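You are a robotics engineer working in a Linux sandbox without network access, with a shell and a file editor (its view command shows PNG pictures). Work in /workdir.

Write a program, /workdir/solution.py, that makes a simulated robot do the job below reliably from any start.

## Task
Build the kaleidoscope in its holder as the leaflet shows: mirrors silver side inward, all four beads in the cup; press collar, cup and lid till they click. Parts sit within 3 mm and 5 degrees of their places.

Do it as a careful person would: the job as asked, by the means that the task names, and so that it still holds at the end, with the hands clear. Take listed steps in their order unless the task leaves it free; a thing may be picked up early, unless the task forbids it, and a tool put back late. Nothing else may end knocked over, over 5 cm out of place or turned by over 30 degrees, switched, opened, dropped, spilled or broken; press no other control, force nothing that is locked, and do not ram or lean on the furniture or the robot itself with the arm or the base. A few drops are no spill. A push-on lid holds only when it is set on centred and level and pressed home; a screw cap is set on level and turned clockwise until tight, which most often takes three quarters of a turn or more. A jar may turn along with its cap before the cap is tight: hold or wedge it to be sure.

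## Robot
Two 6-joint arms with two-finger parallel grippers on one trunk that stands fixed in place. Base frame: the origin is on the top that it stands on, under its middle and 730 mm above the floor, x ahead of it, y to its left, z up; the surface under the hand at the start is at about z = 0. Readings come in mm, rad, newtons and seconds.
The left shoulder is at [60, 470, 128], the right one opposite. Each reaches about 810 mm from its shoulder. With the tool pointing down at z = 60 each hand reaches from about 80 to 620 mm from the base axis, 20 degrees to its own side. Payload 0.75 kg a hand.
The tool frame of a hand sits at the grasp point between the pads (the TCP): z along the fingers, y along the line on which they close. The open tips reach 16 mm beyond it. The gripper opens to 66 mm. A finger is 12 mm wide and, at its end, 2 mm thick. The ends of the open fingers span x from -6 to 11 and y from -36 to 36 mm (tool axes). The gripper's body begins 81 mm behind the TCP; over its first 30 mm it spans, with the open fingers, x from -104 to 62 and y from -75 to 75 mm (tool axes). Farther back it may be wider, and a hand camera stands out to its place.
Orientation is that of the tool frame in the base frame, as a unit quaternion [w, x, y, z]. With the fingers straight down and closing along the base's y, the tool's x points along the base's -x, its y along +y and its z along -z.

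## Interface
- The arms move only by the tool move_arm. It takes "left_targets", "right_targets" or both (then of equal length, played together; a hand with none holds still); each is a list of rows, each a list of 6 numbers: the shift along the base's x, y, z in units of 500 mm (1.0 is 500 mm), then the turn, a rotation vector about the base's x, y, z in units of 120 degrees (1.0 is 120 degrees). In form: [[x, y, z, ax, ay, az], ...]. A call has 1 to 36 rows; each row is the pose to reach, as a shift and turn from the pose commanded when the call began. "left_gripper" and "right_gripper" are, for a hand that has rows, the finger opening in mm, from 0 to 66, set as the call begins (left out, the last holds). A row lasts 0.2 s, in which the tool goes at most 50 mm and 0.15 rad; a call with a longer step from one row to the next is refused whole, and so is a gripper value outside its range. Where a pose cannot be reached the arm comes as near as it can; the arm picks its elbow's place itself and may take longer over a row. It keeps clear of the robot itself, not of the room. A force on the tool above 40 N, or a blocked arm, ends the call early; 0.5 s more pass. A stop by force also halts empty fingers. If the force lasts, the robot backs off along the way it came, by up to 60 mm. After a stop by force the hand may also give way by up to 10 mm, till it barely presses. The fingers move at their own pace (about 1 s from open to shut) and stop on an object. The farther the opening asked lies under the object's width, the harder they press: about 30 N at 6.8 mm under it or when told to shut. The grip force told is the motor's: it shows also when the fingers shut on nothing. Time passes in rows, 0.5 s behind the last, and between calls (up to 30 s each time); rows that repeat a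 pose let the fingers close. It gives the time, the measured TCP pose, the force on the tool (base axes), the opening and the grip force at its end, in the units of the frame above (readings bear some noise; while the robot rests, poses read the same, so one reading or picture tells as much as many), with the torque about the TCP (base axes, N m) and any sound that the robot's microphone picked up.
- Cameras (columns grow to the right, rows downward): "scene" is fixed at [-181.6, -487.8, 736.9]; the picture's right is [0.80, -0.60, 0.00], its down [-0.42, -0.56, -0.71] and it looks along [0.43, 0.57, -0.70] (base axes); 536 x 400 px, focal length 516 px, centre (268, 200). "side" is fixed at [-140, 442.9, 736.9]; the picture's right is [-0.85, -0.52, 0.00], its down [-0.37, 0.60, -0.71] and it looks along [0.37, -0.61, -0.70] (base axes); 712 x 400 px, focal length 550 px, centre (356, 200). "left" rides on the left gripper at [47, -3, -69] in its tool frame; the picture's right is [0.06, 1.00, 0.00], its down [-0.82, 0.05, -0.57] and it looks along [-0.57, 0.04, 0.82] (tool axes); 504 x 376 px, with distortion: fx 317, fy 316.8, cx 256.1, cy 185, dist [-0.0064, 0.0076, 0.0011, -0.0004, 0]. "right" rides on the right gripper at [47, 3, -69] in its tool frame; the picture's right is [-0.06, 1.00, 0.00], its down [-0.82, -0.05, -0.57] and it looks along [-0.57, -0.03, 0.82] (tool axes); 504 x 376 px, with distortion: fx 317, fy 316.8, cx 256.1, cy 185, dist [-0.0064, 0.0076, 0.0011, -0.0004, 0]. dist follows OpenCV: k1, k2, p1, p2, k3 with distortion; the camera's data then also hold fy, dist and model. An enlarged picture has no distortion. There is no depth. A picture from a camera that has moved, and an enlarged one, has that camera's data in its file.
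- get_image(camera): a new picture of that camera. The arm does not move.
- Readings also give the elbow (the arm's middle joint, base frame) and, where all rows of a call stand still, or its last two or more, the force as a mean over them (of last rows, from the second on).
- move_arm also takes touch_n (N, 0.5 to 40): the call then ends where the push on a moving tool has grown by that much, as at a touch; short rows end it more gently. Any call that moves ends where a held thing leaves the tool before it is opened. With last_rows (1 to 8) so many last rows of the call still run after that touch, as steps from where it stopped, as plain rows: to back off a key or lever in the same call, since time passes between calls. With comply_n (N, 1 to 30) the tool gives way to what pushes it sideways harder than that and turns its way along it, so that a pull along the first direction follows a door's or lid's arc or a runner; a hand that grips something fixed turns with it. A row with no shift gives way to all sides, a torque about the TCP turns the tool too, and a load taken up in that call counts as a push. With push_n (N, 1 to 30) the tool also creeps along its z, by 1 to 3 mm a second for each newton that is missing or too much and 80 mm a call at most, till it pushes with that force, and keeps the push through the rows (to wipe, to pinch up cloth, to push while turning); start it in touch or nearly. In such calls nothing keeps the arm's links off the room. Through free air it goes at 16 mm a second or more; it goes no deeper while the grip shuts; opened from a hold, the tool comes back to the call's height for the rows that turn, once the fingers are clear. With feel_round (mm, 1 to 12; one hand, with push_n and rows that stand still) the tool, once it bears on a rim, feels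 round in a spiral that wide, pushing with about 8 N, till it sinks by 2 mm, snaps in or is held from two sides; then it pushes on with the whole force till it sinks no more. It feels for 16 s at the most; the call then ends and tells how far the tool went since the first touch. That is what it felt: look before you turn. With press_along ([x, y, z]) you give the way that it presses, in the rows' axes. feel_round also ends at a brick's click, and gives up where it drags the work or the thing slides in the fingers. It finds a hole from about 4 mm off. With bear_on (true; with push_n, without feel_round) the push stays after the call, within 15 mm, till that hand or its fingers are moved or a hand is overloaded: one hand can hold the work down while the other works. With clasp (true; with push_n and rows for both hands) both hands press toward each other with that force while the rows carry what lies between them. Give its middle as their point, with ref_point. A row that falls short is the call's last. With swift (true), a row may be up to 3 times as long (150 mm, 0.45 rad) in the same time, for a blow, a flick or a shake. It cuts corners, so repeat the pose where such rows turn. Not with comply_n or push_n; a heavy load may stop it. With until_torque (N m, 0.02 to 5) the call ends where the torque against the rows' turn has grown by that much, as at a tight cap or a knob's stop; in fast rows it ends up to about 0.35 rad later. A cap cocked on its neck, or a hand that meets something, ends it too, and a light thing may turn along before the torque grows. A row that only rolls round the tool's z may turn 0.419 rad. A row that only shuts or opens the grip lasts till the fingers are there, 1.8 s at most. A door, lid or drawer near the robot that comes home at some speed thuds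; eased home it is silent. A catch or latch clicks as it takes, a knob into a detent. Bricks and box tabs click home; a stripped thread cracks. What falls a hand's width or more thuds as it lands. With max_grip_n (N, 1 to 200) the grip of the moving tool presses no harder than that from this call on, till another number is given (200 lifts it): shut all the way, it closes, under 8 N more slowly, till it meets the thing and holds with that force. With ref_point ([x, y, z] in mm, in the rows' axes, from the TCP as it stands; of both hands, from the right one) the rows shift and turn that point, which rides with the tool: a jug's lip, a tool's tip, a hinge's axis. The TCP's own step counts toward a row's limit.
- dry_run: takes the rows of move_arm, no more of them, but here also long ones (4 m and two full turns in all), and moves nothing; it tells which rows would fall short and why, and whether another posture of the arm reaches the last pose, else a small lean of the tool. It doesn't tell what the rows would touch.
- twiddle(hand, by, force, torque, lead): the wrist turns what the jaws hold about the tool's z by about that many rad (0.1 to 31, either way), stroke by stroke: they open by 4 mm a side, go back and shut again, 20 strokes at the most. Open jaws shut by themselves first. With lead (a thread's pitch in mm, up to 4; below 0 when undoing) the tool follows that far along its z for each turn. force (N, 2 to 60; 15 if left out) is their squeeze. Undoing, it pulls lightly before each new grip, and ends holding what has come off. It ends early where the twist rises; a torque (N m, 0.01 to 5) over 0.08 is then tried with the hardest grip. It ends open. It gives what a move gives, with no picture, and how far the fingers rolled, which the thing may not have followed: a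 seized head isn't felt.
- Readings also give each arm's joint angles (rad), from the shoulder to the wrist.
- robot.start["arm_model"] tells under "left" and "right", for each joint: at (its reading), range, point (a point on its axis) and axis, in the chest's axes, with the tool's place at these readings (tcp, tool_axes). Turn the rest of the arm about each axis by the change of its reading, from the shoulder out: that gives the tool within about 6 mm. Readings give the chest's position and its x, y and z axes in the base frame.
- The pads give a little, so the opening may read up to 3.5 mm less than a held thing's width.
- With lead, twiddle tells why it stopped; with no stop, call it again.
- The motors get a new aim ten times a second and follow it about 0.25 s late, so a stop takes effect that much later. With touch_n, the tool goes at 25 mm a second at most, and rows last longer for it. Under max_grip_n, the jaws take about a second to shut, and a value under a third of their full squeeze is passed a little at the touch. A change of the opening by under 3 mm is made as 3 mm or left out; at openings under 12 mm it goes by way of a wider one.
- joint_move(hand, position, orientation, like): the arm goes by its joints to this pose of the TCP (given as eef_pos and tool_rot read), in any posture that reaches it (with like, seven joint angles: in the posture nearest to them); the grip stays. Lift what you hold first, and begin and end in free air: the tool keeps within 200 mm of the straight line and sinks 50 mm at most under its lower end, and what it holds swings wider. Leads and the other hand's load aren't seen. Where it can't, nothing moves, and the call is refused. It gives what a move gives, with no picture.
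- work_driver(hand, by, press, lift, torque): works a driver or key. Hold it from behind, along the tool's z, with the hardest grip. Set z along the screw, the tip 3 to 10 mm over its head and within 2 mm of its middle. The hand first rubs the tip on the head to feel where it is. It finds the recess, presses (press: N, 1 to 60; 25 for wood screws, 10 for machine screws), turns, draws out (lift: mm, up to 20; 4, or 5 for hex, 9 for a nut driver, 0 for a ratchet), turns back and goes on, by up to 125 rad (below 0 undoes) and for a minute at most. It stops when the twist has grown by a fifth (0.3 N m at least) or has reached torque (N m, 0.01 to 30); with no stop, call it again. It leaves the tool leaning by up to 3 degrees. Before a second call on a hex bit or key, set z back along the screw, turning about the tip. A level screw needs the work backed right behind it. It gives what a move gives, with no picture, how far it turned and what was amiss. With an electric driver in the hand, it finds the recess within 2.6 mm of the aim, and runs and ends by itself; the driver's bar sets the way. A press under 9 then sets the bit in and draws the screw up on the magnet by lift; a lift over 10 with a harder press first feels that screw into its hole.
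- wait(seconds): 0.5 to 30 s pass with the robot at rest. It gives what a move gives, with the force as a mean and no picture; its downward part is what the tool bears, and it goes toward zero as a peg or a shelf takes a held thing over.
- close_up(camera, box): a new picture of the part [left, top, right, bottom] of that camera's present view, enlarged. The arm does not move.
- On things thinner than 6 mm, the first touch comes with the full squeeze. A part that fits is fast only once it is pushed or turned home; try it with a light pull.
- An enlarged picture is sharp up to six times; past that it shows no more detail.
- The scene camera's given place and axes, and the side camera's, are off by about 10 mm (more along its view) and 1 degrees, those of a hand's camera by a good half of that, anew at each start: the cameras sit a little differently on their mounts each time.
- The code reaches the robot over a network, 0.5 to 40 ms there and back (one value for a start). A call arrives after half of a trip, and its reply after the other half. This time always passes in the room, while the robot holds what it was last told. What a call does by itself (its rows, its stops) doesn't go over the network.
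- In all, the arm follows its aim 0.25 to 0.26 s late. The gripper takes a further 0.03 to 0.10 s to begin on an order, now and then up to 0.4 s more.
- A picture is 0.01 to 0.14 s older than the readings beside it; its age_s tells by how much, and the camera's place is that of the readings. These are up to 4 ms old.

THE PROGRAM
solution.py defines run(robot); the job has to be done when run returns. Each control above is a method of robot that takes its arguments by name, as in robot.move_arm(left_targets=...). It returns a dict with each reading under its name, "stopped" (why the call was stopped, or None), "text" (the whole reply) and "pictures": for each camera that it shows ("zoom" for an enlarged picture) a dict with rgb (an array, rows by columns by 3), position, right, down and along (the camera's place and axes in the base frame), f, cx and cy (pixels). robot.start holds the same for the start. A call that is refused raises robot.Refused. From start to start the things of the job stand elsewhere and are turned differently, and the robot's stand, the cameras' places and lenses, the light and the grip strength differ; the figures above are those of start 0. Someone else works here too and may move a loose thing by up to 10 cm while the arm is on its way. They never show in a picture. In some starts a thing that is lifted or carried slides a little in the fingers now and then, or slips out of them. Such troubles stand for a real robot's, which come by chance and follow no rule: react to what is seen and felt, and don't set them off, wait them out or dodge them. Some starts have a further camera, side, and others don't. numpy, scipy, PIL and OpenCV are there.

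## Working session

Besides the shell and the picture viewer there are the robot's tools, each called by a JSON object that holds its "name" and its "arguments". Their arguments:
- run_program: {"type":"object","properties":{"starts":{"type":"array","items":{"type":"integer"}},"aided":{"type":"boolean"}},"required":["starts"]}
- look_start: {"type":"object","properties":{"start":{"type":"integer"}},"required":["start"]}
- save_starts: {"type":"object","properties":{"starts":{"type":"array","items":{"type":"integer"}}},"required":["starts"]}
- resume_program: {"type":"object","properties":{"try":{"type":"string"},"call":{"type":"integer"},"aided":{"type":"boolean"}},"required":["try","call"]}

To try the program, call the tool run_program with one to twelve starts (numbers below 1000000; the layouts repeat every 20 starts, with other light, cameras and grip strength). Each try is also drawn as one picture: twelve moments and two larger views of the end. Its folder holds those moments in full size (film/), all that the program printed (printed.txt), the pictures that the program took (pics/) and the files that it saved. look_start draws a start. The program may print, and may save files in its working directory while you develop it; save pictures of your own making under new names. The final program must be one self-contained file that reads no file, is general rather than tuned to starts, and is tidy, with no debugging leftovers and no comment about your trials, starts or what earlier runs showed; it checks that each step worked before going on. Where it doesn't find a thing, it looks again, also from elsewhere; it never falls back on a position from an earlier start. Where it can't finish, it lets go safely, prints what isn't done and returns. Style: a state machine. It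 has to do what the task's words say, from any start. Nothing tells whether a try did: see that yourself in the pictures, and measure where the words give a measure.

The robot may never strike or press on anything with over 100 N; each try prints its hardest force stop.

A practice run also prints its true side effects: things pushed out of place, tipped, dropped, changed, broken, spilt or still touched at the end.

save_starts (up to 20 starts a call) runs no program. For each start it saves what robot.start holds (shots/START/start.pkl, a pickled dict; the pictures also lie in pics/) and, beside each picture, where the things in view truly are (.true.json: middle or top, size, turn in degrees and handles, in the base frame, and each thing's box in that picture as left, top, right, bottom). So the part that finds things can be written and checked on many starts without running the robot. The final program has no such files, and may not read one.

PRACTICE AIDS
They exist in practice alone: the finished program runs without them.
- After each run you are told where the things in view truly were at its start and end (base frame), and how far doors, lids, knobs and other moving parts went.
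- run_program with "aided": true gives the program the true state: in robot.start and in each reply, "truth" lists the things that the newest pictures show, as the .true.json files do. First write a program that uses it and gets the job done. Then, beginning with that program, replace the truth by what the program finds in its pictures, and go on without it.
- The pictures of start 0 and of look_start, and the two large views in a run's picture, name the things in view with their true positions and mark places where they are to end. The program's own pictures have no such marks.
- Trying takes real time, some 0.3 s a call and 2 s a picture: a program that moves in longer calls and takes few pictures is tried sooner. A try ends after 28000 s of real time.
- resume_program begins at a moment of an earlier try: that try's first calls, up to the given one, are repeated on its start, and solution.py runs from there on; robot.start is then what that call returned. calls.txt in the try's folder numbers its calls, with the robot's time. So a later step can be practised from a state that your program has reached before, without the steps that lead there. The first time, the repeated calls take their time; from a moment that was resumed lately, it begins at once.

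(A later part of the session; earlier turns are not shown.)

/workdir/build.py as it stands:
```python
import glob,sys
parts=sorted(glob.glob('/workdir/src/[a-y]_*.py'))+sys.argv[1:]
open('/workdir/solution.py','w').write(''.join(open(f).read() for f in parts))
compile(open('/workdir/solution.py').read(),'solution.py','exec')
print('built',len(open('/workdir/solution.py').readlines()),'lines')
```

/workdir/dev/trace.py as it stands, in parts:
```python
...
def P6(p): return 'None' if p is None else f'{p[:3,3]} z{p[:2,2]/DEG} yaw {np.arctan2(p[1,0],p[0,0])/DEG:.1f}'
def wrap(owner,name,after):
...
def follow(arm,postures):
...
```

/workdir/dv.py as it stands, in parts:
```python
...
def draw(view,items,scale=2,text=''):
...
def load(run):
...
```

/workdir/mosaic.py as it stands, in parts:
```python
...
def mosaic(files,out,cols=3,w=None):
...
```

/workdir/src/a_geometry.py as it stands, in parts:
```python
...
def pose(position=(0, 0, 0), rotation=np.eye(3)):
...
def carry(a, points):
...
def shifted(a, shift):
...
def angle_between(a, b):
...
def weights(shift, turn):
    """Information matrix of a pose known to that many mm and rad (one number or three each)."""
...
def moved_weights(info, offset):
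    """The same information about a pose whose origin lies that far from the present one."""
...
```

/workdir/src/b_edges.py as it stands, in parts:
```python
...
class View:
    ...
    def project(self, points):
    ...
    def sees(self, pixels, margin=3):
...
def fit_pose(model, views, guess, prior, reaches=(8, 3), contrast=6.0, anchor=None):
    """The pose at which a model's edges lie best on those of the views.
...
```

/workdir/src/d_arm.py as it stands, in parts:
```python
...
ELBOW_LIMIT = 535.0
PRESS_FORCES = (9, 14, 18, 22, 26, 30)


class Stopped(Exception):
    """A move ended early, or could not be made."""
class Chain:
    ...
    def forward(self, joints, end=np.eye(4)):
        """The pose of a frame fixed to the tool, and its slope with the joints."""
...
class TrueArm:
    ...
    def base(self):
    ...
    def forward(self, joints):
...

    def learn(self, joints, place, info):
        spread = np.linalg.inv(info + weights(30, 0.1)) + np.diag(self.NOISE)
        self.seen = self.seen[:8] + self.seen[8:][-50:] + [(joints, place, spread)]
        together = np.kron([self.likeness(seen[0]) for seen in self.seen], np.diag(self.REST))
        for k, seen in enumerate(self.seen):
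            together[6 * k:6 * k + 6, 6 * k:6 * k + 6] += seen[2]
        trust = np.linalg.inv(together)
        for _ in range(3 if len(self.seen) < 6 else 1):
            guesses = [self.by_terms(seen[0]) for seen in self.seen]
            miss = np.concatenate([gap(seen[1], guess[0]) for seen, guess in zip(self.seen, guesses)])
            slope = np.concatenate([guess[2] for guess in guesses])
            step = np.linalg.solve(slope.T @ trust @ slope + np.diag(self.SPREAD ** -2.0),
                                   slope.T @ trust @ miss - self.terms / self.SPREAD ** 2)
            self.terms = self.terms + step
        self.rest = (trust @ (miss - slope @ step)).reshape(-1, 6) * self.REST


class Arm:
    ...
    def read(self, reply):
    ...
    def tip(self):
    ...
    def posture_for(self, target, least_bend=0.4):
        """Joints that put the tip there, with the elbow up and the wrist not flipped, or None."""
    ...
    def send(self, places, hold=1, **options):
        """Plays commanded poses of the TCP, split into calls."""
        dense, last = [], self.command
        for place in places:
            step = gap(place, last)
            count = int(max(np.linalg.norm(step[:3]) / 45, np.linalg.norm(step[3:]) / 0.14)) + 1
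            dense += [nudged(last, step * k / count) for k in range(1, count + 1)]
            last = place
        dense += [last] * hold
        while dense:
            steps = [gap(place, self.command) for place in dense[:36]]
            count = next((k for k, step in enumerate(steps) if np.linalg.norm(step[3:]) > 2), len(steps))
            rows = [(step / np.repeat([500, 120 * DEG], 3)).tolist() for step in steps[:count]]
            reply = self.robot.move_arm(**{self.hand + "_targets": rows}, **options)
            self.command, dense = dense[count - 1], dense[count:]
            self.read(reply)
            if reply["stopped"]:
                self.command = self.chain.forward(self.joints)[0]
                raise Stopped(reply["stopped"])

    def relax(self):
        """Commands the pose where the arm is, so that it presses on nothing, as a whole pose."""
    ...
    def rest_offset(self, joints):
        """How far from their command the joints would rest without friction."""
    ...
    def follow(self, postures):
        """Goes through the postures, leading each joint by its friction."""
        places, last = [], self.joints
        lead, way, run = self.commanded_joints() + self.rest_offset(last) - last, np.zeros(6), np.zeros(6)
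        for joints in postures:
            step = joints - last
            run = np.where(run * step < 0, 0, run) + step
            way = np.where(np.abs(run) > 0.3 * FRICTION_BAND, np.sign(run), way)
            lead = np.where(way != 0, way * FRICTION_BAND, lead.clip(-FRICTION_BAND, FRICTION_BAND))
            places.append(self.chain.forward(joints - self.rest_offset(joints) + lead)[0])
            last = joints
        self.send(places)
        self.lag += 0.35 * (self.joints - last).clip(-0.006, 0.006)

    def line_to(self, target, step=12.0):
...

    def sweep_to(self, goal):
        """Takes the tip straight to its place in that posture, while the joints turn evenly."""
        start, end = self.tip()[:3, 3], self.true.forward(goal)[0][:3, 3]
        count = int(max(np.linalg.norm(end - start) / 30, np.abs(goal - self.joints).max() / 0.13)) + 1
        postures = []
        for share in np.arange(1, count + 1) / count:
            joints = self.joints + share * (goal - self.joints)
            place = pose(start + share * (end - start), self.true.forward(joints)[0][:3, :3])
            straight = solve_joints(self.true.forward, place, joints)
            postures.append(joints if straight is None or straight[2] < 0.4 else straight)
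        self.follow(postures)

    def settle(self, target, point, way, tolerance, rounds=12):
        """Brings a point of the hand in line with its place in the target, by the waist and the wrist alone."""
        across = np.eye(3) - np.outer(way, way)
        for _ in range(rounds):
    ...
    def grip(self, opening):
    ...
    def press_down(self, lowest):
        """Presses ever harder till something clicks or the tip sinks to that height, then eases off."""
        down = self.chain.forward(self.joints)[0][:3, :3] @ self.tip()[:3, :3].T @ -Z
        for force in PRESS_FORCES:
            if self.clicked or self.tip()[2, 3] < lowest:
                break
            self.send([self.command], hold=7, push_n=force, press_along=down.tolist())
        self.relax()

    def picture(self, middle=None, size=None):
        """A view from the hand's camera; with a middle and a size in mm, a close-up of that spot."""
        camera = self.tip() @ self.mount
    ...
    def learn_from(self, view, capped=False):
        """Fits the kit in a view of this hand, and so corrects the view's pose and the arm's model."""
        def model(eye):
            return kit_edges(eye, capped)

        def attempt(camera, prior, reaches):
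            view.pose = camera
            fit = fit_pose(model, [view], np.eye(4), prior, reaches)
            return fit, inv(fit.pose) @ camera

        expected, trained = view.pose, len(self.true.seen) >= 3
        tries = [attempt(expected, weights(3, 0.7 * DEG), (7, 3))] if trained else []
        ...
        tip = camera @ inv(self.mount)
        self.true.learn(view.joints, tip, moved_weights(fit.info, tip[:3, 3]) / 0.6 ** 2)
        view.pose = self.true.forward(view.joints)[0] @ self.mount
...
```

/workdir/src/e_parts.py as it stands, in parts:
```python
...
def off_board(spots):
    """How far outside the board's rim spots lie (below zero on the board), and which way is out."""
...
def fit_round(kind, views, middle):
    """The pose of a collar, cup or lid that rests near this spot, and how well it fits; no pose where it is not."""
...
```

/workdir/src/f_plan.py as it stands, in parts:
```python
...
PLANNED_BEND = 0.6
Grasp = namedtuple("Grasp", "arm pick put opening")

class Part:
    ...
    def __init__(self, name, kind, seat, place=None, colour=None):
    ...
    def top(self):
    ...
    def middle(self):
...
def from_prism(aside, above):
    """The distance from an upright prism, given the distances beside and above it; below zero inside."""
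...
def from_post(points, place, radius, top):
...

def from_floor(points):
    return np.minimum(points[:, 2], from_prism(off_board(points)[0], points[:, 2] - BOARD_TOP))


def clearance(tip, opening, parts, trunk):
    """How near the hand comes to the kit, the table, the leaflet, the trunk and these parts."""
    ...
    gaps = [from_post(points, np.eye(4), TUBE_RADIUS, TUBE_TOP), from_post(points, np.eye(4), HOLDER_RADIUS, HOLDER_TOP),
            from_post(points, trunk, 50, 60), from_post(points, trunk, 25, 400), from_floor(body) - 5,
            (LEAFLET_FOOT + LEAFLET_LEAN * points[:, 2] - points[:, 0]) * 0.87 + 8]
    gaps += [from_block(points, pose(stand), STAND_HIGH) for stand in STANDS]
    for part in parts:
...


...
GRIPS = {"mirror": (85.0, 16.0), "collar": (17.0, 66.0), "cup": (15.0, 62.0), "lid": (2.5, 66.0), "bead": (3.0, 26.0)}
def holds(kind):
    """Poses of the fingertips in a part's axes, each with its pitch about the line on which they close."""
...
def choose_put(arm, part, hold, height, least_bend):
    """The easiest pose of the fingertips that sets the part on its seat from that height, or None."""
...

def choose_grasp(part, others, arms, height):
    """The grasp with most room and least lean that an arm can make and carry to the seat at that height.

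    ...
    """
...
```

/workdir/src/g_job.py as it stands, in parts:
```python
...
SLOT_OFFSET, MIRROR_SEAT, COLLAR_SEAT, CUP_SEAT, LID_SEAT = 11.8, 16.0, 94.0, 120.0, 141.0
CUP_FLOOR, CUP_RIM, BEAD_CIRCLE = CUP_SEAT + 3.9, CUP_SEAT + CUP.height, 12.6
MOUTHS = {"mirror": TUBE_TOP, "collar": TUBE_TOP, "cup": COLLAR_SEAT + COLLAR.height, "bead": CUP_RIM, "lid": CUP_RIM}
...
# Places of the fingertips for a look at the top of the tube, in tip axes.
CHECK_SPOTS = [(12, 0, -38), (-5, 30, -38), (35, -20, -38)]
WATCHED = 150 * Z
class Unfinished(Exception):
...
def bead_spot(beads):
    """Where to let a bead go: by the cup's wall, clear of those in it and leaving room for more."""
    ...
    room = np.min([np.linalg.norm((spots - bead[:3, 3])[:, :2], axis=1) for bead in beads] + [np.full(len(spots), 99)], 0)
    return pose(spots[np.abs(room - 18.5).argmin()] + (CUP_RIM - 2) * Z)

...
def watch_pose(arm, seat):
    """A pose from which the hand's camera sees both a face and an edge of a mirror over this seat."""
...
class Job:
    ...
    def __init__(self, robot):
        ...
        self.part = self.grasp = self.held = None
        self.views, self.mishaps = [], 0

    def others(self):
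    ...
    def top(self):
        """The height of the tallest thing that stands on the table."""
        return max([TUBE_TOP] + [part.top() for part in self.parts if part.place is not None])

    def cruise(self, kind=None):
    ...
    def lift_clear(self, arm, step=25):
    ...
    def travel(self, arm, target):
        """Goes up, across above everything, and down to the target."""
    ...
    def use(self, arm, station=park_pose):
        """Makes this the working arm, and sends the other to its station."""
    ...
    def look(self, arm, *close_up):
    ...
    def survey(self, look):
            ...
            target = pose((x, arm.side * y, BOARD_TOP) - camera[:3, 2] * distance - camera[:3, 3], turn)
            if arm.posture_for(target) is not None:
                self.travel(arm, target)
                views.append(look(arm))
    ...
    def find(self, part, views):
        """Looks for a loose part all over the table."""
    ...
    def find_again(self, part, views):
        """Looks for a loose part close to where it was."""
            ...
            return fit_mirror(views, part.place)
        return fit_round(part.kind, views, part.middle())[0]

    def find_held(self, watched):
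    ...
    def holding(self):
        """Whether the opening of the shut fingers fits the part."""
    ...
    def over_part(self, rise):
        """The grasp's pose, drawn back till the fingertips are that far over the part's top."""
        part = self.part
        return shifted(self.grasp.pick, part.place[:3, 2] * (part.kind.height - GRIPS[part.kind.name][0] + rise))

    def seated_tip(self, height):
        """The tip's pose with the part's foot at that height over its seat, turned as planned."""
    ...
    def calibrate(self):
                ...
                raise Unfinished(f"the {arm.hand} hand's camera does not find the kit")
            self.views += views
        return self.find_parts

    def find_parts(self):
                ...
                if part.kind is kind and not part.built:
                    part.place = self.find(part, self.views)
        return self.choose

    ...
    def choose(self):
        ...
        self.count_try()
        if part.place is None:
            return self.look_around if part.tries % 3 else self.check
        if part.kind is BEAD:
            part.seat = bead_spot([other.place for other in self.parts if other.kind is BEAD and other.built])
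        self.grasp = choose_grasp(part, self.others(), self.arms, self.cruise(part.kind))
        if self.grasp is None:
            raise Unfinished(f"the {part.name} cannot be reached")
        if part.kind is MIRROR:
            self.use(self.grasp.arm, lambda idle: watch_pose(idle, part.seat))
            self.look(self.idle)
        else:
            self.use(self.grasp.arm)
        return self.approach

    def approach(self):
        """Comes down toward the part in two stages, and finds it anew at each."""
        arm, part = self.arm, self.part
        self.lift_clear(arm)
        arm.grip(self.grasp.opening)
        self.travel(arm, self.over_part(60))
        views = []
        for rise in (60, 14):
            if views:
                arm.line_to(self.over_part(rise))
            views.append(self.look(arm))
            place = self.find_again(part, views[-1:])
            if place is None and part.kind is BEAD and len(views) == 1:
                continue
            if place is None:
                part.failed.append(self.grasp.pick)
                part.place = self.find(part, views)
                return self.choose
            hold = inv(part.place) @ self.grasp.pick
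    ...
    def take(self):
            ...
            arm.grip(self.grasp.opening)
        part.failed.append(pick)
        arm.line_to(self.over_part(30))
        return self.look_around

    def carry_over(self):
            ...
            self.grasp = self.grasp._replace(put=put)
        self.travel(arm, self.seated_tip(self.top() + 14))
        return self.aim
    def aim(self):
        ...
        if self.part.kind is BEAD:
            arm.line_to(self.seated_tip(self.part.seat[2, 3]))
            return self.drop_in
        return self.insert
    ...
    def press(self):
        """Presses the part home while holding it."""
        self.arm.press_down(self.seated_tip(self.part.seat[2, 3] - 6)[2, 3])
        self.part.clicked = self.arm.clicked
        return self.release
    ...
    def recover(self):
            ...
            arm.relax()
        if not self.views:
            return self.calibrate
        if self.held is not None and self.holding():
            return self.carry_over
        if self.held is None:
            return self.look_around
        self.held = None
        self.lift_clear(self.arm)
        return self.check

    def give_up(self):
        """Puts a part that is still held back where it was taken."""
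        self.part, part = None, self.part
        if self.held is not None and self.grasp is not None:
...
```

{"name": "resume_program", "arguments": {"try": "021_start200", "call": 269}}

```text
start 200: the program ran to its end; ended at 353 s after 4 calls; force stops 0; side effects: none; picture: runs/022_start200/film.png
truly, at the start (base frame, mm): mirror strip middle [213.0, 185.0, 63.0], turned -90.0 degrees; mirror strip middle [213.0, 125.0, 63.0], turned -90.0 degrees; mirror strip middle [213.0, 65.0, 63.0], turned -90.0 degrees; faceted bead middle [128.0, -31.0, 20.0], turned -48.0 degrees; faceted bead middle [258.0, -59.0, 20.0], turned -7.0 degrees; faceted bead middle [88.0, -155.0, 20.0], turned 77.0 degrees; faceted bead middle [163.0, -249.0, 8.0], turned 132.0 degrees; tube collar middle [280.0, 82.0, 26.0], turned -156.0 degrees; bead cup middle [204.0, -131.0, 27.0], turned -166.0 degrees; frosted lid middle [240.0, -237.0, 16.0], turned -55.0 degrees; kaleidoscope leaflet middle [475.0, -20.0, 133.0], turned -94.0 degrees; kaleidoscope tube middle [183.0, -10.0, 58.0], turned -90.0 degrees; teal painting smock middle [399.0, -367.0, 24.0], its own corners (two of the hem, then the upper outer ends) [[412.0, -271.0, 5.0], [487.0, -453.0, 3.0], [424.0, -410.0, 8.0], [344.0, -373.0, 3.0]], the middle of its top edge [465.0, -343.0, 1.0], 20% lying open; kit board middle [163.0, -10.0, 19.0], turned -90.0 degrees; yellow painted t-shirt middle [396.0, 359.0, 32.0], its own corners (two of the hem, then the upper outer ends) [[317.0, 355.0, 1.0], [389.0, 363.0, 1.0], [445.0, 261.0, 1.0], [341.0, 436.0, 1.0]], the middle of its top edge [480.0, 337.0, 5.0], 20% lying open
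truly, at the end (base frame, mm): mirror strip middle [177.0, -19.0, 67.0], turned 147.0 degrees; mirror strip middle [178.0, 1.0, 67.0], turned 27.0 degrees; mirror strip middle [195.0, -10.0, 67.0], turned -93.0 degrees; faceted bead middle [128.0, -31.0, 20.0], turned -48.0 degrees; faceted bead middle [258.0, -59.0, 20.0], turned -7.0 degrees; faceted bead middle [88.0, -155.0, 20.0], turned 77.0 degrees; faceted bead middle [163.0, -249.0, 8.0], turned 132.0 degrees; tube collar middle [183.0, -9.0, 112.0], turned -65.0 degrees; bead cup middle [183.0, -9.0, 135.0], turned -90.0 degrees; frosted lid middle [241.0, -237.0, 16.0], turned -55.0 degrees; kit board middle [163.0, -10.0, 19.0], turned -90.0 degrees; kaleidoscope tube middle [183.0, -9.0, 58.0], turned -93.0 degrees; yellow painted t-shirt middle [396.0, 359.0, 32.0], its own corners (two of the hem, then the upper outer ends) [[317.0, 355.0, 1.0], [389.0, 363.0, 1.0], [445.0, 261.0, 1.0], [341.0, 436.0, 1.0]], the middle of its top edge [480.0, 337.0, 5.0], 20% lying open; kaleidoscope leaflet middle [475.0, -20.0, 133.0], turned -94.0 degrees; teal painting smock middle [399.0, -367.0, 24.0], its own corners (two of the hem, then the upper outer ends) [[412.0, -271.0, 5.0], [487.0, -453.0, 3.0], [424.0, -410.0, 8.0], [344.0, -373.0, 3.0]], the middle of its top edge [465.0, -343.0, 1.0], 20% lying open
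[104.7, -24.7, 50.4] [-0.11, 0.892, 0.36, 0.25] [1.648, 0.257, 0.0, 1.969, -0.707, 0.656, -1.747]
{'stopped': None, 'text': "right hand would fall short: row 2, 3, 4 (row 2: the arm would meet the robot's body; short by 6.0 mm and 0.0 rad; no clear posture reaches the last pose from here; it does with the tool turned by [0.157, 0.157, 0.14] rad about the base axes)", 'right hand would fall short': "row 2, 3, 4 (row 2: the arm would meet the robot's body; short by 6.0 mm and 0.0 rad; no clear posture reaches the last pose from here; it does with the tool turned by [0.157, 0.157, 0.14] rad about the base axes)", 'pictures': {}}
{'stopped': None, 'text': 'every row is in reach', 'every row is in reach': '', 'pictures': {}}
clock: 353.0
left_eef_pos: [262.1, 384.8, 250.4]
left_tool_rot: [0.01, -0.016, 0.999, -0.031]
left_contact_force: [0.0, 0.0, 0.1]
left_moment: [-0.03, -0.05, -0.01]
left_gripper_width: 65.9
left_grasp_force: 0.0
left_joint angles: [0.353, -0.487, 0.0, 1.962, 0.051, 1.627, 0.387]
left_elbow: [-22.2, 500.1, 420.9]
right_eef_pos: [104.4, -22.7, 46.9]
right_tool_rot: [-0.113, 0.893, 0.358, 0.25]
right_contact_force: [-1.0, 2.0, 4.7]
right_moment: [-0.16, -0.04, -0.2]
right_gripper_width: 26.0
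right_grasp_force: 0.0
right_joint angles: [1.648, 0.265, 0.0, 1.97, -0.719, 0.641, -1.726]
right_elbow: [50.2, -334.0, 401.8]
right hand out of reach, approached as far as the arm can: row 3 (row 3: the arm would meet the robot's body; short by 6.0 mm and 0.0 rad)
right joints allow a turn about the tool's z of: [0.873, 0.0]
chest position: [-0.1, -0.1, 128.2]
chest axes: [[1.0, 0.0, 0.0], [0.0, 1.0, 0
['stopped', 'text', 'clock', 'left_eef_pos', 'left_tool_rot', 'left_contact_force', 'left_moment', 'left_gripper_width', 'left_grasp_force', 'left_joint angles', 'left_elbow', 'right_eef_pos', 'right_tool_rot', 'right_contact_force', 'right_moment', 'right_gripper_width', 'right_grasp_force', 'right_joint angles', 'right_elbow', 'right hand out of reach, approached as far as the arm can', "right joints allow a turn about the tool's z of", 'chest position', 'chest axes', 'pictures']
```

```bash
cd /workdir && cat > /tmp/a.py <<'E'
from dv import *
D=load('021_start200')
F=D['follow']
k=[i for i,f in enumerate(F) if f['state']=='take' and f['F'][2]>20][0]
for f in F[k-6:k+1]:
    print(f['state'],f['j1'],'lag',f['lag']*1e3,'miss',(f['j1']-f['path'][-1])*1e3,'j-cmd',(f['j1']-f['cmd'])*1e3)
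L=np.array([f['lag'] for r in ('021_start207','021_start209','021_start213','021_start215') for f in load(r)['follow']]); print(np.percentile(L,[0,1,50,99,100],axis=0)*1e3)
E
python3 - < /tmp/a.py
```

```text
check [ 1.34  0.39  1.12 -0.04  1.58  0.11] lag [-14.05 -41.05 -15.21  25.12  44.22 -22.26] miss [ 0.8   0.12  0.33 -1.46 -3.46  4.02] j-cmd [-15.25 -20.55 -12.72  20.87  44.76 -14.74]
approach [ 1.15 -0.39  2.01 -0.04  1.46  1.11] lag [-13.77 -41.01 -15.09  24.61  43.01 -20.86] miss [-18.57  -5.07 -19.34  -8.72  11.05 -20.54] j-cmd [-30.34 -26.75 -32.3   13.09  50.06 -44.89]
approach [ 1.16 -0.28  2.35 -0.04  1.03  1.12] lag [-15.87 -42.79 -17.19  22.51  45.11 -22.96] miss [ -9.05 -23.02  13.36  -7.82   6.72  -8.79] j-cmd [-26.91 -67.47  -2.71  11.89  55.83 -35.25]
approach [ 1.16 -0.19  2.43 -0.04  0.85  1.12] lag [-17.97 -44.89 -15.09  20.41  47.21 -25.06] miss [ -9.07 -35.62  19.07  -3.3   12.69 -10.8 ] j-cmd [-29.03 -82.14   4.23  14.31  63.9  -39.35]
take [ 1.16 -0.17  2.43 -0.04  0.81  1.11] lag [-20.07 -46.99 -12.99  19.26  49.31 -27.16] miss [ -5.66 -34.94   7.7   -0.02  11.55 -14.63] j-cmd [-27.72 -83.54   7.76  16.44  64.86 -45.29]
take [ 1.16 -0.18  2.44 -0.03  0.81  1.1 ] lag [-22.05 -49.09 -10.89  19.25  51.41 -29.26] miss [ -4.14 -16.85   2.97   6.28   2.34 -16.  ] j-cmd [-28.18 -67.57   5.41  22.73  57.74 -48.76]
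take [ 1.16 -0.14  2.46 -0.04  0.75  1.11] lag [-23.5  -51.19  -9.85  21.35  52.23 -31.36] miss [ -3.82 -47.86  17.05  -2.65  13.69 -19.21] j-cmd [ -29.31 -100.66    6.88   21.5    69.92  -54.06]
[[-3.7  -5.94 -5.67 -8.89 -6.23 -5.03]
 [-2.62 -3.99 -4.41 -3.34 -4.59 -3.54]
 [ 0.16  0.78  0.98 -0.47 -0.23  0.12]
 [ 3.28  5.97  6.55  2.41  4.79  4.28]
 [ 5.38  7.76  7.37  4.13  7.06  7.73]]
```

```bash
cd /workdir && python3 - <<'E'
def sub(f,a,b):
    s=open(f).read(); assert s.count(a)==1,(f,a,s.count(a)); open(f,'w').write(s.replace(a,b))
d='src/d_arm.py'
sub(d,'PRESS_FORCES = (9, 14, 18, 22, 26, 30)\n','PRESS_FORCES = (9, 14, 18, 22, 26, 30)\nROW_UNITS = np.repeat([500, 120 * DEG], 3)\n')
sub(d,'''            rows = [(step / np.repeat([500, 120 * DEG], 3)).tolist() for step in steps[:count]]
''','''            rows = [(step / ROW_UNITS).tolist() for step in steps[:count]]
''')
sub(d,'''            if reply["stopped"]:
                self.command = self.chain.forward(self.joints)[0]
                raise Stopped(reply["stopped"])
''','''            if reply["stopped"] or "out of reach" in reply["text"]:
                self.command = self.chain.forward(self.joints)[0]
                raise Stopped(reply["stopped"] or "a row fell short")

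    def may_follow(self, postures):
        """Whether the robot, which keeps clear of itself, would go through these postures."""
        places = [self.chain.forward(joints - self.rest_offset(joints))[0] for joints in postures]
        rows = [(gap(place, self.command) / ROW_UNITS).tolist() for place in places[::-(len(places) // 36 + 1)][::-1]]
        return "fall short" not in self.robot.dry_run(**{self.hand + "_targets": rows})["text"]
''')
sub(d,"self.lag += 0.35 * (self.joints - last).clip(-0.006, 0.006)","self.lag = (self.lag + 0.35 * (self.joints - last).clip(-0.006, 0.006)).clip(-0.01, 0.01)")
sub(d,'''    def sweep_to(self, goal):
        """Takes the tip straight to its place in that posture, while the joints turn evenly."""
        start, end = self.tip()[:3, 3], self.true.forward(goal)[0][:3, 3]
        count = int(max(np.linalg.norm(end - start) / 30, np.abs(goal - self.joints).max() / 0.13)) + 1
        postures = []
        for share in np.arange(1, count + 1) / count:
            joints = self.joints + share * (goal - self.joints)
''','''    def sweep(self, first, last):
        """Postures that take the tip straight from one posture to the other, while the joints turn evenly."""
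        start, end = (self.true.forward(joints)[0][:3, 3] for joints in (first, last))
        count = int(max(np.linalg.norm(end - start) / 30, np.abs(last - first).max() / 0.13)) + 1
        postures = []
        for share in np.arange(1, count + 1) / count:
            joints = first + share * (last - first)
''')
sub(d,'''straight[2] < 0.4 else straight)
        self.follow(postures)
''','''straight[2] < 0.4 else straight)
        return postures

    def sweep_to(self, goal):
        self.follow(self.sweep(self.joints, goal))
''')
f='src/f_plan.py'
sub(f,'"arm pick put opening"','"arm pick put opening over deepest"')
sub(f,'''def from_floor(points):
    return np.minimum(points[:, 2], from_prism(off_board(points)[0], points[:, 2] - BOARD_TOP))
''','''def from_board(points, steep=1):
    return from_prism(off_board(points)[0], steep * (points[:, 2] - BOARD_TOP))
''')
sub(f,'''from_post(points, trunk, 25, 400), from_floor(body) - 5,
''','''from_post(points, trunk, 25, 400),
            body[:, 2] - 5, from_board(body) - 5, from_board(fingers, steep=10),
''')
s=open(f).read(); a=s.index('def choose_grasp(')
s=s[:a]+'''def grasps(part, others, arms, height):
    """The grasps that an arm can make and carry to the seat at that height, those with most room and least lean first.

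    Grasps like those that have failed on this part come later.
    """
    opening, trunk, up = GRIPS[part.kind.name][1], arms[0].true.base(), part.place[:3, 2]
    ranked = []
    for hold, pitch in holds(part.kind):
        pick = part.place @ hold
        lean = angle_between(pick[:3, 2], -Z)
        room = min(clearance(shifted(pick, up * rise), opening, others, trunk) for rise in (0, 35)) if lean < 40 * DEG else -99
        worth = min(room, 7) + 0.15 * min(room, 16) - 2 * lean - 5 * abs(pitch)
        for failed in part.failed:
            worth -= 3 * np.exp(-np.sum((gap(pick, failed) / np.repeat([15, 0.6], 3)) ** 2))
        for arm in arms if room > -2 else ():
            reach = np.linalg.norm(carry(arm.true.base(), arm.chain.points[0]) - pick[:3, 3])
            ranked.append((worth - 0.01 * reach, arm, hold, pick))
    for _, arm, hold, pick in sorted(ranked, key=lambda item: -item[0]):
        spots = (*(pick[:3, 3] + 70 * up)[:2], height), pick[:3, 3] - 4 * up
        postures = [arm.posture_for(pose(spot, pick[:3, :3]), PLANNED_BEND) for spot in spots]
        if all(joints is not None and abs(joints[5]) < 2.75 for joints in postures):
            put = choose_put(arm, part, hold, height, PLANNED_BEND)
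            if put is not None:
                yield Grasp(arm, pick, put, opening, *postures)
'''
open(f,'w').write(s)
g='src/g_job.py'
sub(g,"CHECK_SPOTS = [(12, 0, -38), (-5, 30, -38), (35, -20, -38)]","CHECK_SPOTS = [(12, 0, -40), (-5, 30, -40), (35, -20, -40)]")
sub(g,"argmin()] + (CUP_RIM - 2) * Z)","argmin()] + CUP_FLOOR * Z)")
sub(g,"arm.line_to(self.seated_tip(self.part.seat[2, 3]))\n","arm.line_to(self.seated_tip(CUP_RIM - 2))\n")
sub(g,'''        """The height of the tallest thing that stands on the table."""
        return max([TUBE_TOP] + [part.top() for part in self.parts if part.place is not None])''','''        """The height of the tallest thing on the table, with the present part taken as built in."""
        seated = TUBE_TOP if self.part is None else self.part.seat[2, 3] + self.part.kind.height
        return max([seated] + [part.top() for part in self.parts if part.place is not None])''')
sub(g,'''                    part.place = self.find(part, self.views)
        return self.choose''','''                    part.place = self.find(part, self.views)
        return self.check if self.part is not None and self.part.place is None else self.choose''')
s=open(g).read(); a=s.index('        if part.place is None:\n            return self.look_around if'); b=s.index('    def approach(self):')
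s=s[:a]+'''        if part.place is None:
            return self.look_around
        if part.kind is BEAD:
            part.seat = bead_spot([other.place for other in self.parts if other.kind is BEAD and other.built])
        station = (lambda idle: watch_pose(idle, part.seat)) if part.kind is MIRROR else park_pose
        for self.grasp in grasps(part, self.others(), self.arms, self.cruise(part.kind)):
            arm, over = self.grasp.arm, self.grasp.over
            self.lift_clear(arm)
            self.use(arm, station)
            if arm.may_follow(arm.sweep(arm.joints, over) + arm.sweep(over, self.grasp.deepest)):
                if part.kind is MIRROR:
                    self.look(self.idle)
                return self.approach
        raise Unfinished(f"the {part.name} cannot be reached")

'''+s[b:]
open(g,'w').write(s)
sub(g,'''        arm, part = self.arm, self.part
        self.lift_clear(arm)
        arm.grip(self.grasp.opening)
        self.travel(arm, self.over_part(60))
        views = []
        for rise in (60, 14):
            if views:
                arm.line_to(self.over_part(rise))
            views.append(self.look(arm))
            place = self.find_again(part, views[-1:])
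            if place is None and part.kind is BEAD and len(views) == 1:
                continue
            if place is None:
                part.failed.append(self.grasp.pick)
                part.place = self.find(part, views)
''','''        arm, part = self.arm, self.part
        arm.grip(self.grasp.opening)
        self.travel(arm, self.over_part(60))
        for rise in (60, 14):
            if rise < 60:
                arm.line_to(self.over_part(rise))
            views = [self.look(arm)]
            place = self.find_again(part, views)
            if place is None and part.kind is BEAD and rise == 60:
                continue
            if place is None:
                part.failed.append(self.grasp.pick)
                part.place = self.find(part, views)
''')
sub(g,'''        part.failed.append(pick)
        arm.line_to(self.over_part(30))
        return self.look_around''','''        part.failed.append(pick)
        arm.line_to(self.over_part(30))
        return self.choose''')
sub(g,"self.travel(arm, self.seated_tip(self.top() + 14))","self.travel(arm, self.seated_tip(max(MOUTHS[part.kind.name], MIRROR_SEAT + MIRROR.height) + 14))")
sub(g,'''        self.arm.press_down(self.seated_tip(self.part.seat[2, 3] - 6)[2, 3])
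''','''        self.arm.press_down(self.seated_tip(self.part.seat[2, 3] - 6)[2, 3])
''')
sub(d,'''            self.send([self.command], hold=7, push_n=force, press_along=down.tolist())
        self.relax()''','''            try:
                self.send([self.command], hold=7, push_n=force, press_along=down.tolist())
            except Stopped:
                break
        self.relax()''')
sub(g,"                if arm.posture_for(target) is not None:\n                    yield","                if arm.posture_for(target, PLANNED_BEND) is not None:\n                    yield")
sub(g,'''        part = self.part
        part.place = None if part.kind is BEAD else part.seat
        self.lift_clear(self.arm, step=10)''','''        part = self.part
        self.lift_clear(self.arm, step=10)''')
s=open(g).read(); a=s.index('        if self.held is not None and self.holding():\n            return self.carry_over'); b=s.index('    def give_up(self):')
s=s[:a]+'''        if self.held is not None and self.holding():
            return self.carry_over
        self.held = None
        if self.part is None or self.part.built:
            return self.choose
        if self.part.place is None:
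            return self.check
        self.part.failed.append(self.grasp.pick)
        return self.choose

'''+s[b:]
open(g,'w').write(s)
sub(g,'''        return fit_round(part.kind, views, part.middle())[0]
''','''        fit = fit_pose(part.kind.edges, views, part.place, weights((3, 3, 0.3), 0.5 * DEG), (8, 2), part.kind.contrast)
        return fit.pose if fit.found >= 70 and fit.share > 0.7 else fit_round(part.kind, views, part.middle())[0]
''')
open('dev/trace.py','a').write('''
def _stopped_init(e,*a):
    Exception.__init__(e,*a); L('. STOPPED',*a); NOTES.append('stop('+str(a[0])[:22]+')')
Stopped.__init__=_stopped_init
wrap(Arm,'may_follow',lambda r,arm,p:r or (L('. dry run refused',arm.hand,P6(JOB[0].grasp.pick)),NOTES.append('dry')))
''')
E
cat > /tmp/a.py <<'E'
from dv import *
import glob
K={'collar':(COLLAR,'tube collar'),'cup':(CUP,'bead cup'),'lid':(LID,'frosted lid')}
for run in sorted(os.path.basename(os.path.dirname(p)) for p in glob.glob('runs/0[12]*/log.pkl')):
    if run<'014': continue
    D=load(run); vs=D['views']; cal=[v for v in vs if v.state=='calibrate']
    T=lambda v:(v.truth.get('things',v.truth) if isinstance(v.truth,dict) else v.truth) or []
    O=np.array([183.,-10 if int(run[-3:])%20 in(0,9) else 40,0])
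    for name,(kind,tn) in K.items():
        av=[v for v in vs if v.state=='approach' and v.part==name]
        if not av: continue
        t0=[t for v in cal for t in T(v) if t['name']==tn][0]
        p=fit_round(kind,cal,np.array(t0['centre'])-O)[0]; out=[]
        if p is None: print(run,name,'nofit'); continue
        for v in av[:3]:
            t=[t for t in T(v) if t['name']==tn]
            f=fit_pose(kind.edges,[v],p,weights((3,3,.3),.5*DEG),(8,2),kind.contrast)
            e=np.linalg.norm((carry(f.pose,Z*kind.height/2)-np.array(t[0]['centre'])+O)[:2]) if t else -1
            out.append(f'{f.share:.2f}/{f.found}:{e:.1f}')
        print(run[2:3],run[-3:],name[:3],t0['tilt'],round(angle_between(p[:3,2],Z)/DEG),*out,end=' | ')
    print()
E
python3 - < /tmp/a.py
```

```text
4 202 col 25 26 0.37/103:1.5 0.28/84:0.8 | 4 202 cup 0 0 0.89/229:0.1 0.82/209:0.3 | 
4 204 col 17 19 0.84/226:1.1 0.89/243:1.2 | 4 204 cup 26 25 0.85/219:0.7 0.76/195:1.0 | 4 204 lid 0 0 0.91/156:0.5 0.95/163:0.9 | 
4 206 col 0 0 0.92/238:0.6 0.95/280:0.8 | 4 206 cup 23 22 0.92/198:0.4 0.85/184:0.7 | 4 206 lid 0 0 0.95/150:0.7 0.98/165:1.0 | 
4 207 col 0 0 0.95/288:0.2 0.93/285:0.4 | 4 207 cup 0 0 0.88/226:0.6 0.32/83:39.0 0.34/54:40.7 | 
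4 209 col 19 20 0.84/223:0.2 0.89/243:0.6 | 4 209 cup 23 22 0.93/201:0.1 0.91/197:0.3 | 4 209 lid 20 19 0.82/85:1.2 0.87/100:0.8 0.81/90:1.3 | 
4 210 col 0 0 0.96/283:0.7 0.91/276:0.7 | 4 210 cup 0 0 0.95/244:1.0 0.95/245:1.1 | 
4 211 col 0 0 0.95/289:0.3 0.95/290:0.6 | 4 211 cup 23 22 0.87/195:0.2 0.85/192:0.2 | 4 211 lid 22 20 0.84/134:0.9 0.74/128:1.3 0.70/117:1.5 | 
021_start200 collar nofit
1 200 cup 0 0 0.92/234:0.7 0.93/237:0.8 | 
1 202 col 25 26 0.45/126:2.6 0.29/86:1.1 | 1 202 cup 0 0 0.90/231:0.2 0.89/228:1.4 | 1 202 lid 0 0 0.99/155:1.4 0.97/157:1.5 | 
1 207 col 0 0 0.95/289:0.3 0.96/291:0.3 | 1 207 cup 0 0 0.88/225:0.7 0.89/229:0.9 | 1 207 lid 20 19 0.76/130:0.8 0.73/127:1.7 | 
1 209 col 19 20 0.87/234:0.2 0.87/234:0.6 | 1 209 cup 23 22 0.93/200:0.2 0.91/197:0.3 | 1 209 lid 20 19 0.85/93:1.2 0.85/104:1.4 | 
1 210 col 0 0 0.95/282:1.5 0.89/272:0.9 | 1 210 cup 0 0 0.93/238:0.7 0.95/243:0.9 | 1 210 lid 0 0 0.97/162:0.7 0.94/169:0.5 0.97/161:0.5 | 
1 212 col 0 0 0.85/242:0.5 0.07/21:87.4 0.02/2:90.3 | 1 212 cup 0 0 0.96/217:0.8 0.98/243:0.8 | 1 212 lid 0 1 0.90/111:0.7 0.97/141:0.7 | 
1 213 col 0 0 0.93/255:2.4 0.94/280:2.6 | 1 213 cup 0 0 0.97/241:0.8 0.93/236:0.8 | 1 213 lid 0 0 0.99/146:0.7 0.98/165:0.6 | 
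1 214 col 17 19 0.88/269:0.6 0.89/271:1.0 | 1 214 cup 0 0 0.91/234:0.6 0.93/236:0.7 | 1 214 lid 0 0 0.97/166:0.8 0.99/170:0.7 | 
1 215 col 0 1 0.92/280:0.5 0.91/276:0.7 | 1 215 cup 0 0 0.90/232:1.1 0.92/236:1.0 | 1 215 lid 21 19 0.87/138:0.5 0.75/126:0.9 | 
1 216 col 0 0 0.92/255:0.4 0.92/262:0.9 | 1 216 cup 24 24 0.93/206:0.6 0.90/206:0.2 | 1 216 lid 22 21 0.88/139:0.2 0.75/126:0.5 | 
```

```bash
cd /workdir && sed -i 's/fit.found >= 70 and fit.share > 0.7 else fit_round/fit.found >= 70 and fit.share > 0.65 else fit_round/' src/g_job.py && grep "find collar\|again collar" runs/021_start200/log.txt runs/021_start202/log.txt| cut -c1-170; cat > /tmp/a.py <<'E'
from dv import *
ims=[]
for run,c in(('021_start200',(97,92,26)),('021_start202',(-32,239,28))):
    D=load(run); vs=D['views']; cal=[v for v in vs if v.state=='calibrate']
    av=[v for v in vs if v.state=='approach' and v.part=='collar']
    print(fit_round(COLLAR,cal,np.array(c,float)))
    p=av[-1].place
    f=fit_pose(COLLAR.edges,cal,p,weights(3,2*DEG),(4,2),4.0); print(f.pose,f.found,f.share)
    for v in cal:
        px=v.project(carry(p,18*Z))
        if v.sees(px,10):
            im=draw(v,[(COLLAR.edges,f.pose)],3); x,y=(px*3).astype(int); im=cv2.copyMakeBorder(im,120,120,120,120,0)[y:y+240,x:x+240]; ims.append(im)
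mosaic(ims,'pics/m.png',6)
E
python3 - < /tmp/a.py
```

```text
runs/021_start200/log.txt:. find collar [91.79 92.34 8.75] z[18.12 0.84] yaw -5.2
runs/021_start200/log.txt:. again collar [91.2 92.42 7.75] z[17.26 0.21] yaw -0.0 | true [97. 92. 26.] yaw -156.0 tilt 17 est-true [-0.4 0.5 -1.1]
runs/021_start200/log.txt:. again collar [90.88 92.12 7.36] z[17.32 0.12] yaw -0.0 | true [97. 92. 26.] yaw -156.0 tilt 17 est-true [-0.7 0.2 -1.5]
runs/021_start202/log.txt:. find collar [-32.35 231.81 11.39] z[ 0.47 25.1 ] yaw 1.7
runs/021_start202/log.txt:. again collar [-30.27 226.85 11.16] z[ 0.07 23.51] yaw 0.0 | true [-32. 239. 28.] yaw -137.0 tilt 24 est-true [ 1.8 -4.8 -0.4]
runs/021_start202/log.txt:. again collar [-29.48 226.82 11.08] z[ 0.32 23.54] yaw -0.2 | true [-32. 239. 28.] yaw -137.0 tilt 24 est-true [ 2.6 -4.8 -0.5]
(None, 0.0)
[[ 0.95 -0.03  0.31 91.78]
 [ 0.03  1.    0.02 92.37]
 [-0.31 -0.    0.95  8.79]
 [ 0.    0.    0.    1.  ]] 1220 0.45488441461595824
(array([[  1.  ,  -0.04,   0.01, -32.35],
       [  0.03,   0.9 ,   0.44, 231.8 ],
       [ -0.02,  -0.44,   0.9 ,  11.4 ],
       [  0.  ,   0.  ,   0.  ,   1.  ]]), 0.7940379008746355)
[[  1.     0.03   0.02 -32.4 ]
 [ -0.04   0.9    0.43 231.9 ]
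 [ -0.01  -0.43   0.9   11.42]
 [  0.     0.     0.     1.  ]] 542 0.7687943262411348
```

View /workdir/pics/m.png

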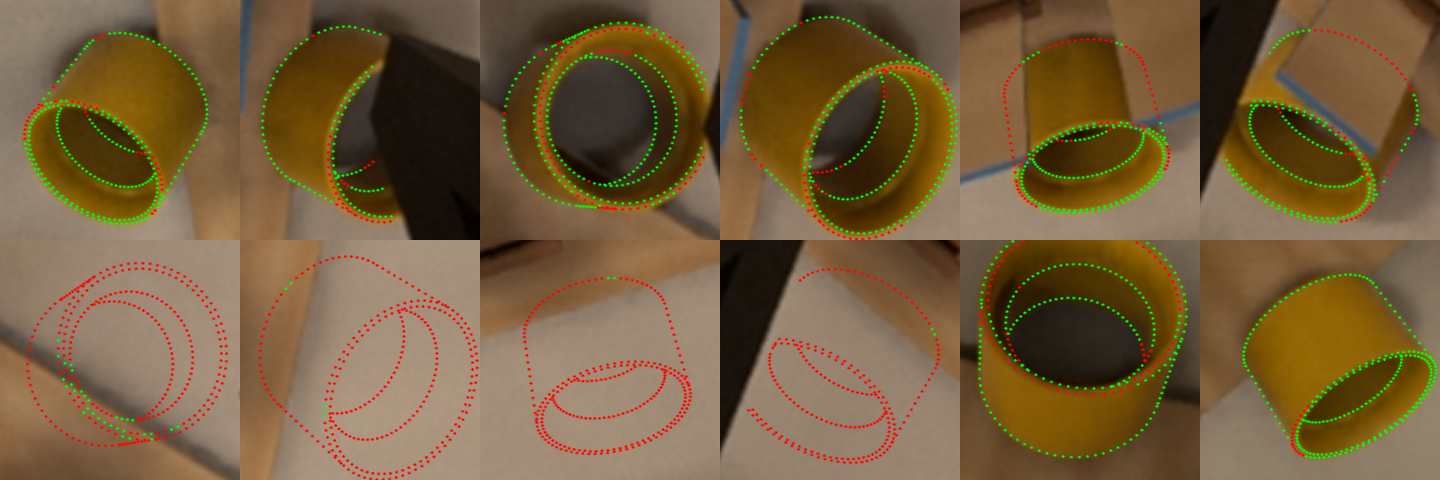

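```bash
cd /workdir && awk '/^approach collar/{f=1} f' runs/021_start202/log.txt | head -22 | cut -c1-150; cat > /tmp/a.py <<'E'
from dv import *
ims=[]
D=load('021_start202'); vs=D['views']
av=[v for v in vs if v.state=='approach' and v.part=='collar']
for v in av: ims.append(draw(v,[(COLLAR.edges,v.place),(kit_edges,np.eye(4))],1.5))
mosaic(ims,'pics/m.png',2)
E
python3 - < /tmp/a.py
```

```text
approach collar left t=238 n=151
. grip 66.0 -> 66.0 0.1
. line [-31.9 274.1 98.1] err [ 1.3 -0.9 -0.3] [-0.1 -0. 0.2] F [1. 0. 4.]
. learn v44 (119, 0.66) [ 2.9 -4.6 0.4] [ 1. -0.3 0.5]
. again collar [-30.27 226.85 11.16] z[ 0.07 23.51] yaw 0.0 | true [-32. 239. 28.] yaw -137.0 tilt 24 est-true [ 1.8 -4.8 -0.4]
. line [-30.6 247.6 57.1] err [ 1.2 -1.7 0. ] [-0.2 0.3 0.2] F [2. 1. 4.]
. learn v45 (73, 0.56) [ 1. 0.7 -0.5] [0.1 0.1 0.3]
. again collar [-29.48 226.82 11.08] z[ 0.32 23.54] yaw -0.2 | true [-32. 239. 28.] yaw -137.0 tilt 24 est-true [ 2.6 -4.8 -0.5]
take collar left t=259 n=156
. line [-29.6 243.9 48.8] err [ 0.3 0.2 -0.7] [ 0.3 0.2 -0.2] F [ 1. -0. 4.]
. line [-29.7 234.9 28.8] err [-0.3 0.5 0.1] [ 0.1 0.2 -0. ] F [ 1. -1. 4.]
. line [-30.1 234.4 26.8] err [0.4 0.2 0.2] [-0. 0.1 0.1] F [ 1. -0. 5.]
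. grip 0 -> 55.6 32.4
. line [-30.1 240.4 40.4] err [-1.2 0.6 1. ] [-0.4 -0.3 -0.2] F [ 0. -1. -7.]
carry_over collar left t=265 n=161
. line [-31.4 241.1 158. ] err [-2.1 3.1 0.3] [-0. -0.5 0.3] F [-0. -0. -7.]
. learn v46 (161, 0.84) [-1. 2.7 0.7] [-0.3 0. 0. ]
. held [-2.63 0.26 17.33] z[ 5.95 -0.6 ] yaw 170.2 | true [-34. 247. 159.] yaw -137.0 tilt 25 est-true [0.4 0. 0.5]
. line [ -0.1 0.8 149.5] err [-0.5 -1.4 -1.5] [-0.2 0.1 -0. ] F [ 2. -6. 3.]
aim collar left t=272 n=164
. learn v47 (162, 0.9) [-0.1 0.1 -0.2] [ 0.1 0. -0. ]
. held [-2.51 0.21 17.29] z[ 5.78 -0.48] yaw 170.2 | true [ 0. -1. 147.] yaw 149.0 tilt 0 est-true [-0.6 -0.2 1.4]
```

View /workdir/pics/m.png

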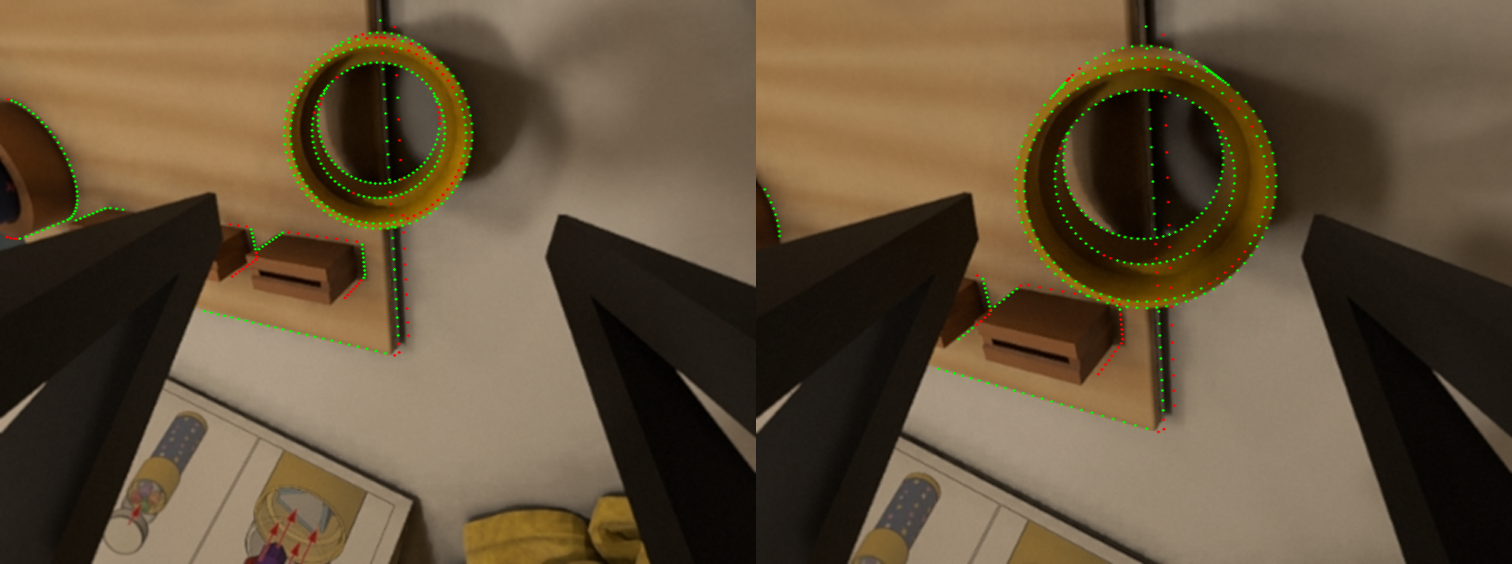

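```bash
cd /workdir && python3 - <<'E'
def sub(f,a,b):
    s=open(f).read(); assert s.count(a)==1,(f,a,s.count(a)); open(f,'w').write(s.replace(a,b))
d='src/d_arm.py'; g='src/g_job.py'
sub(d,'''    def learn(self, joints, place, info):
        spread = np.linalg.inv(info + weights(30, 0.1)) + np.diag(self.NOISE)''','''    def learn(self, joints, place, info, doubt):
        spread = np.linalg.inv(info + weights(30, 0.1)) + np.diag(self.NOISE) * doubt ** 2''')
sub(d,"moved_weights(fit.info, tip[:3, 3]) / 0.6 ** 2)","moved_weights(fit.info, tip[:3, 3]) / 0.6 ** 2, 1 + 60 * max(0, 0.78 - fit.share))")
sub(g,'''        if not self.views:
            return self.calibrate
''','''        if not self.calibrated:
            return self.calibrate
''')
sub(g,'''        self.views, self.mishaps = [], 0
''','''        self.views, self.calibrated, self.mishaps = [], False, 0
''')
sub(g,'''            self.views += views
        return self.find_parts''','''            self.views += views
        self.calibrated = True
        return self.find_parts''')
E
python3 build.py dev/trace.py
```

```text
built 1756 lines
```

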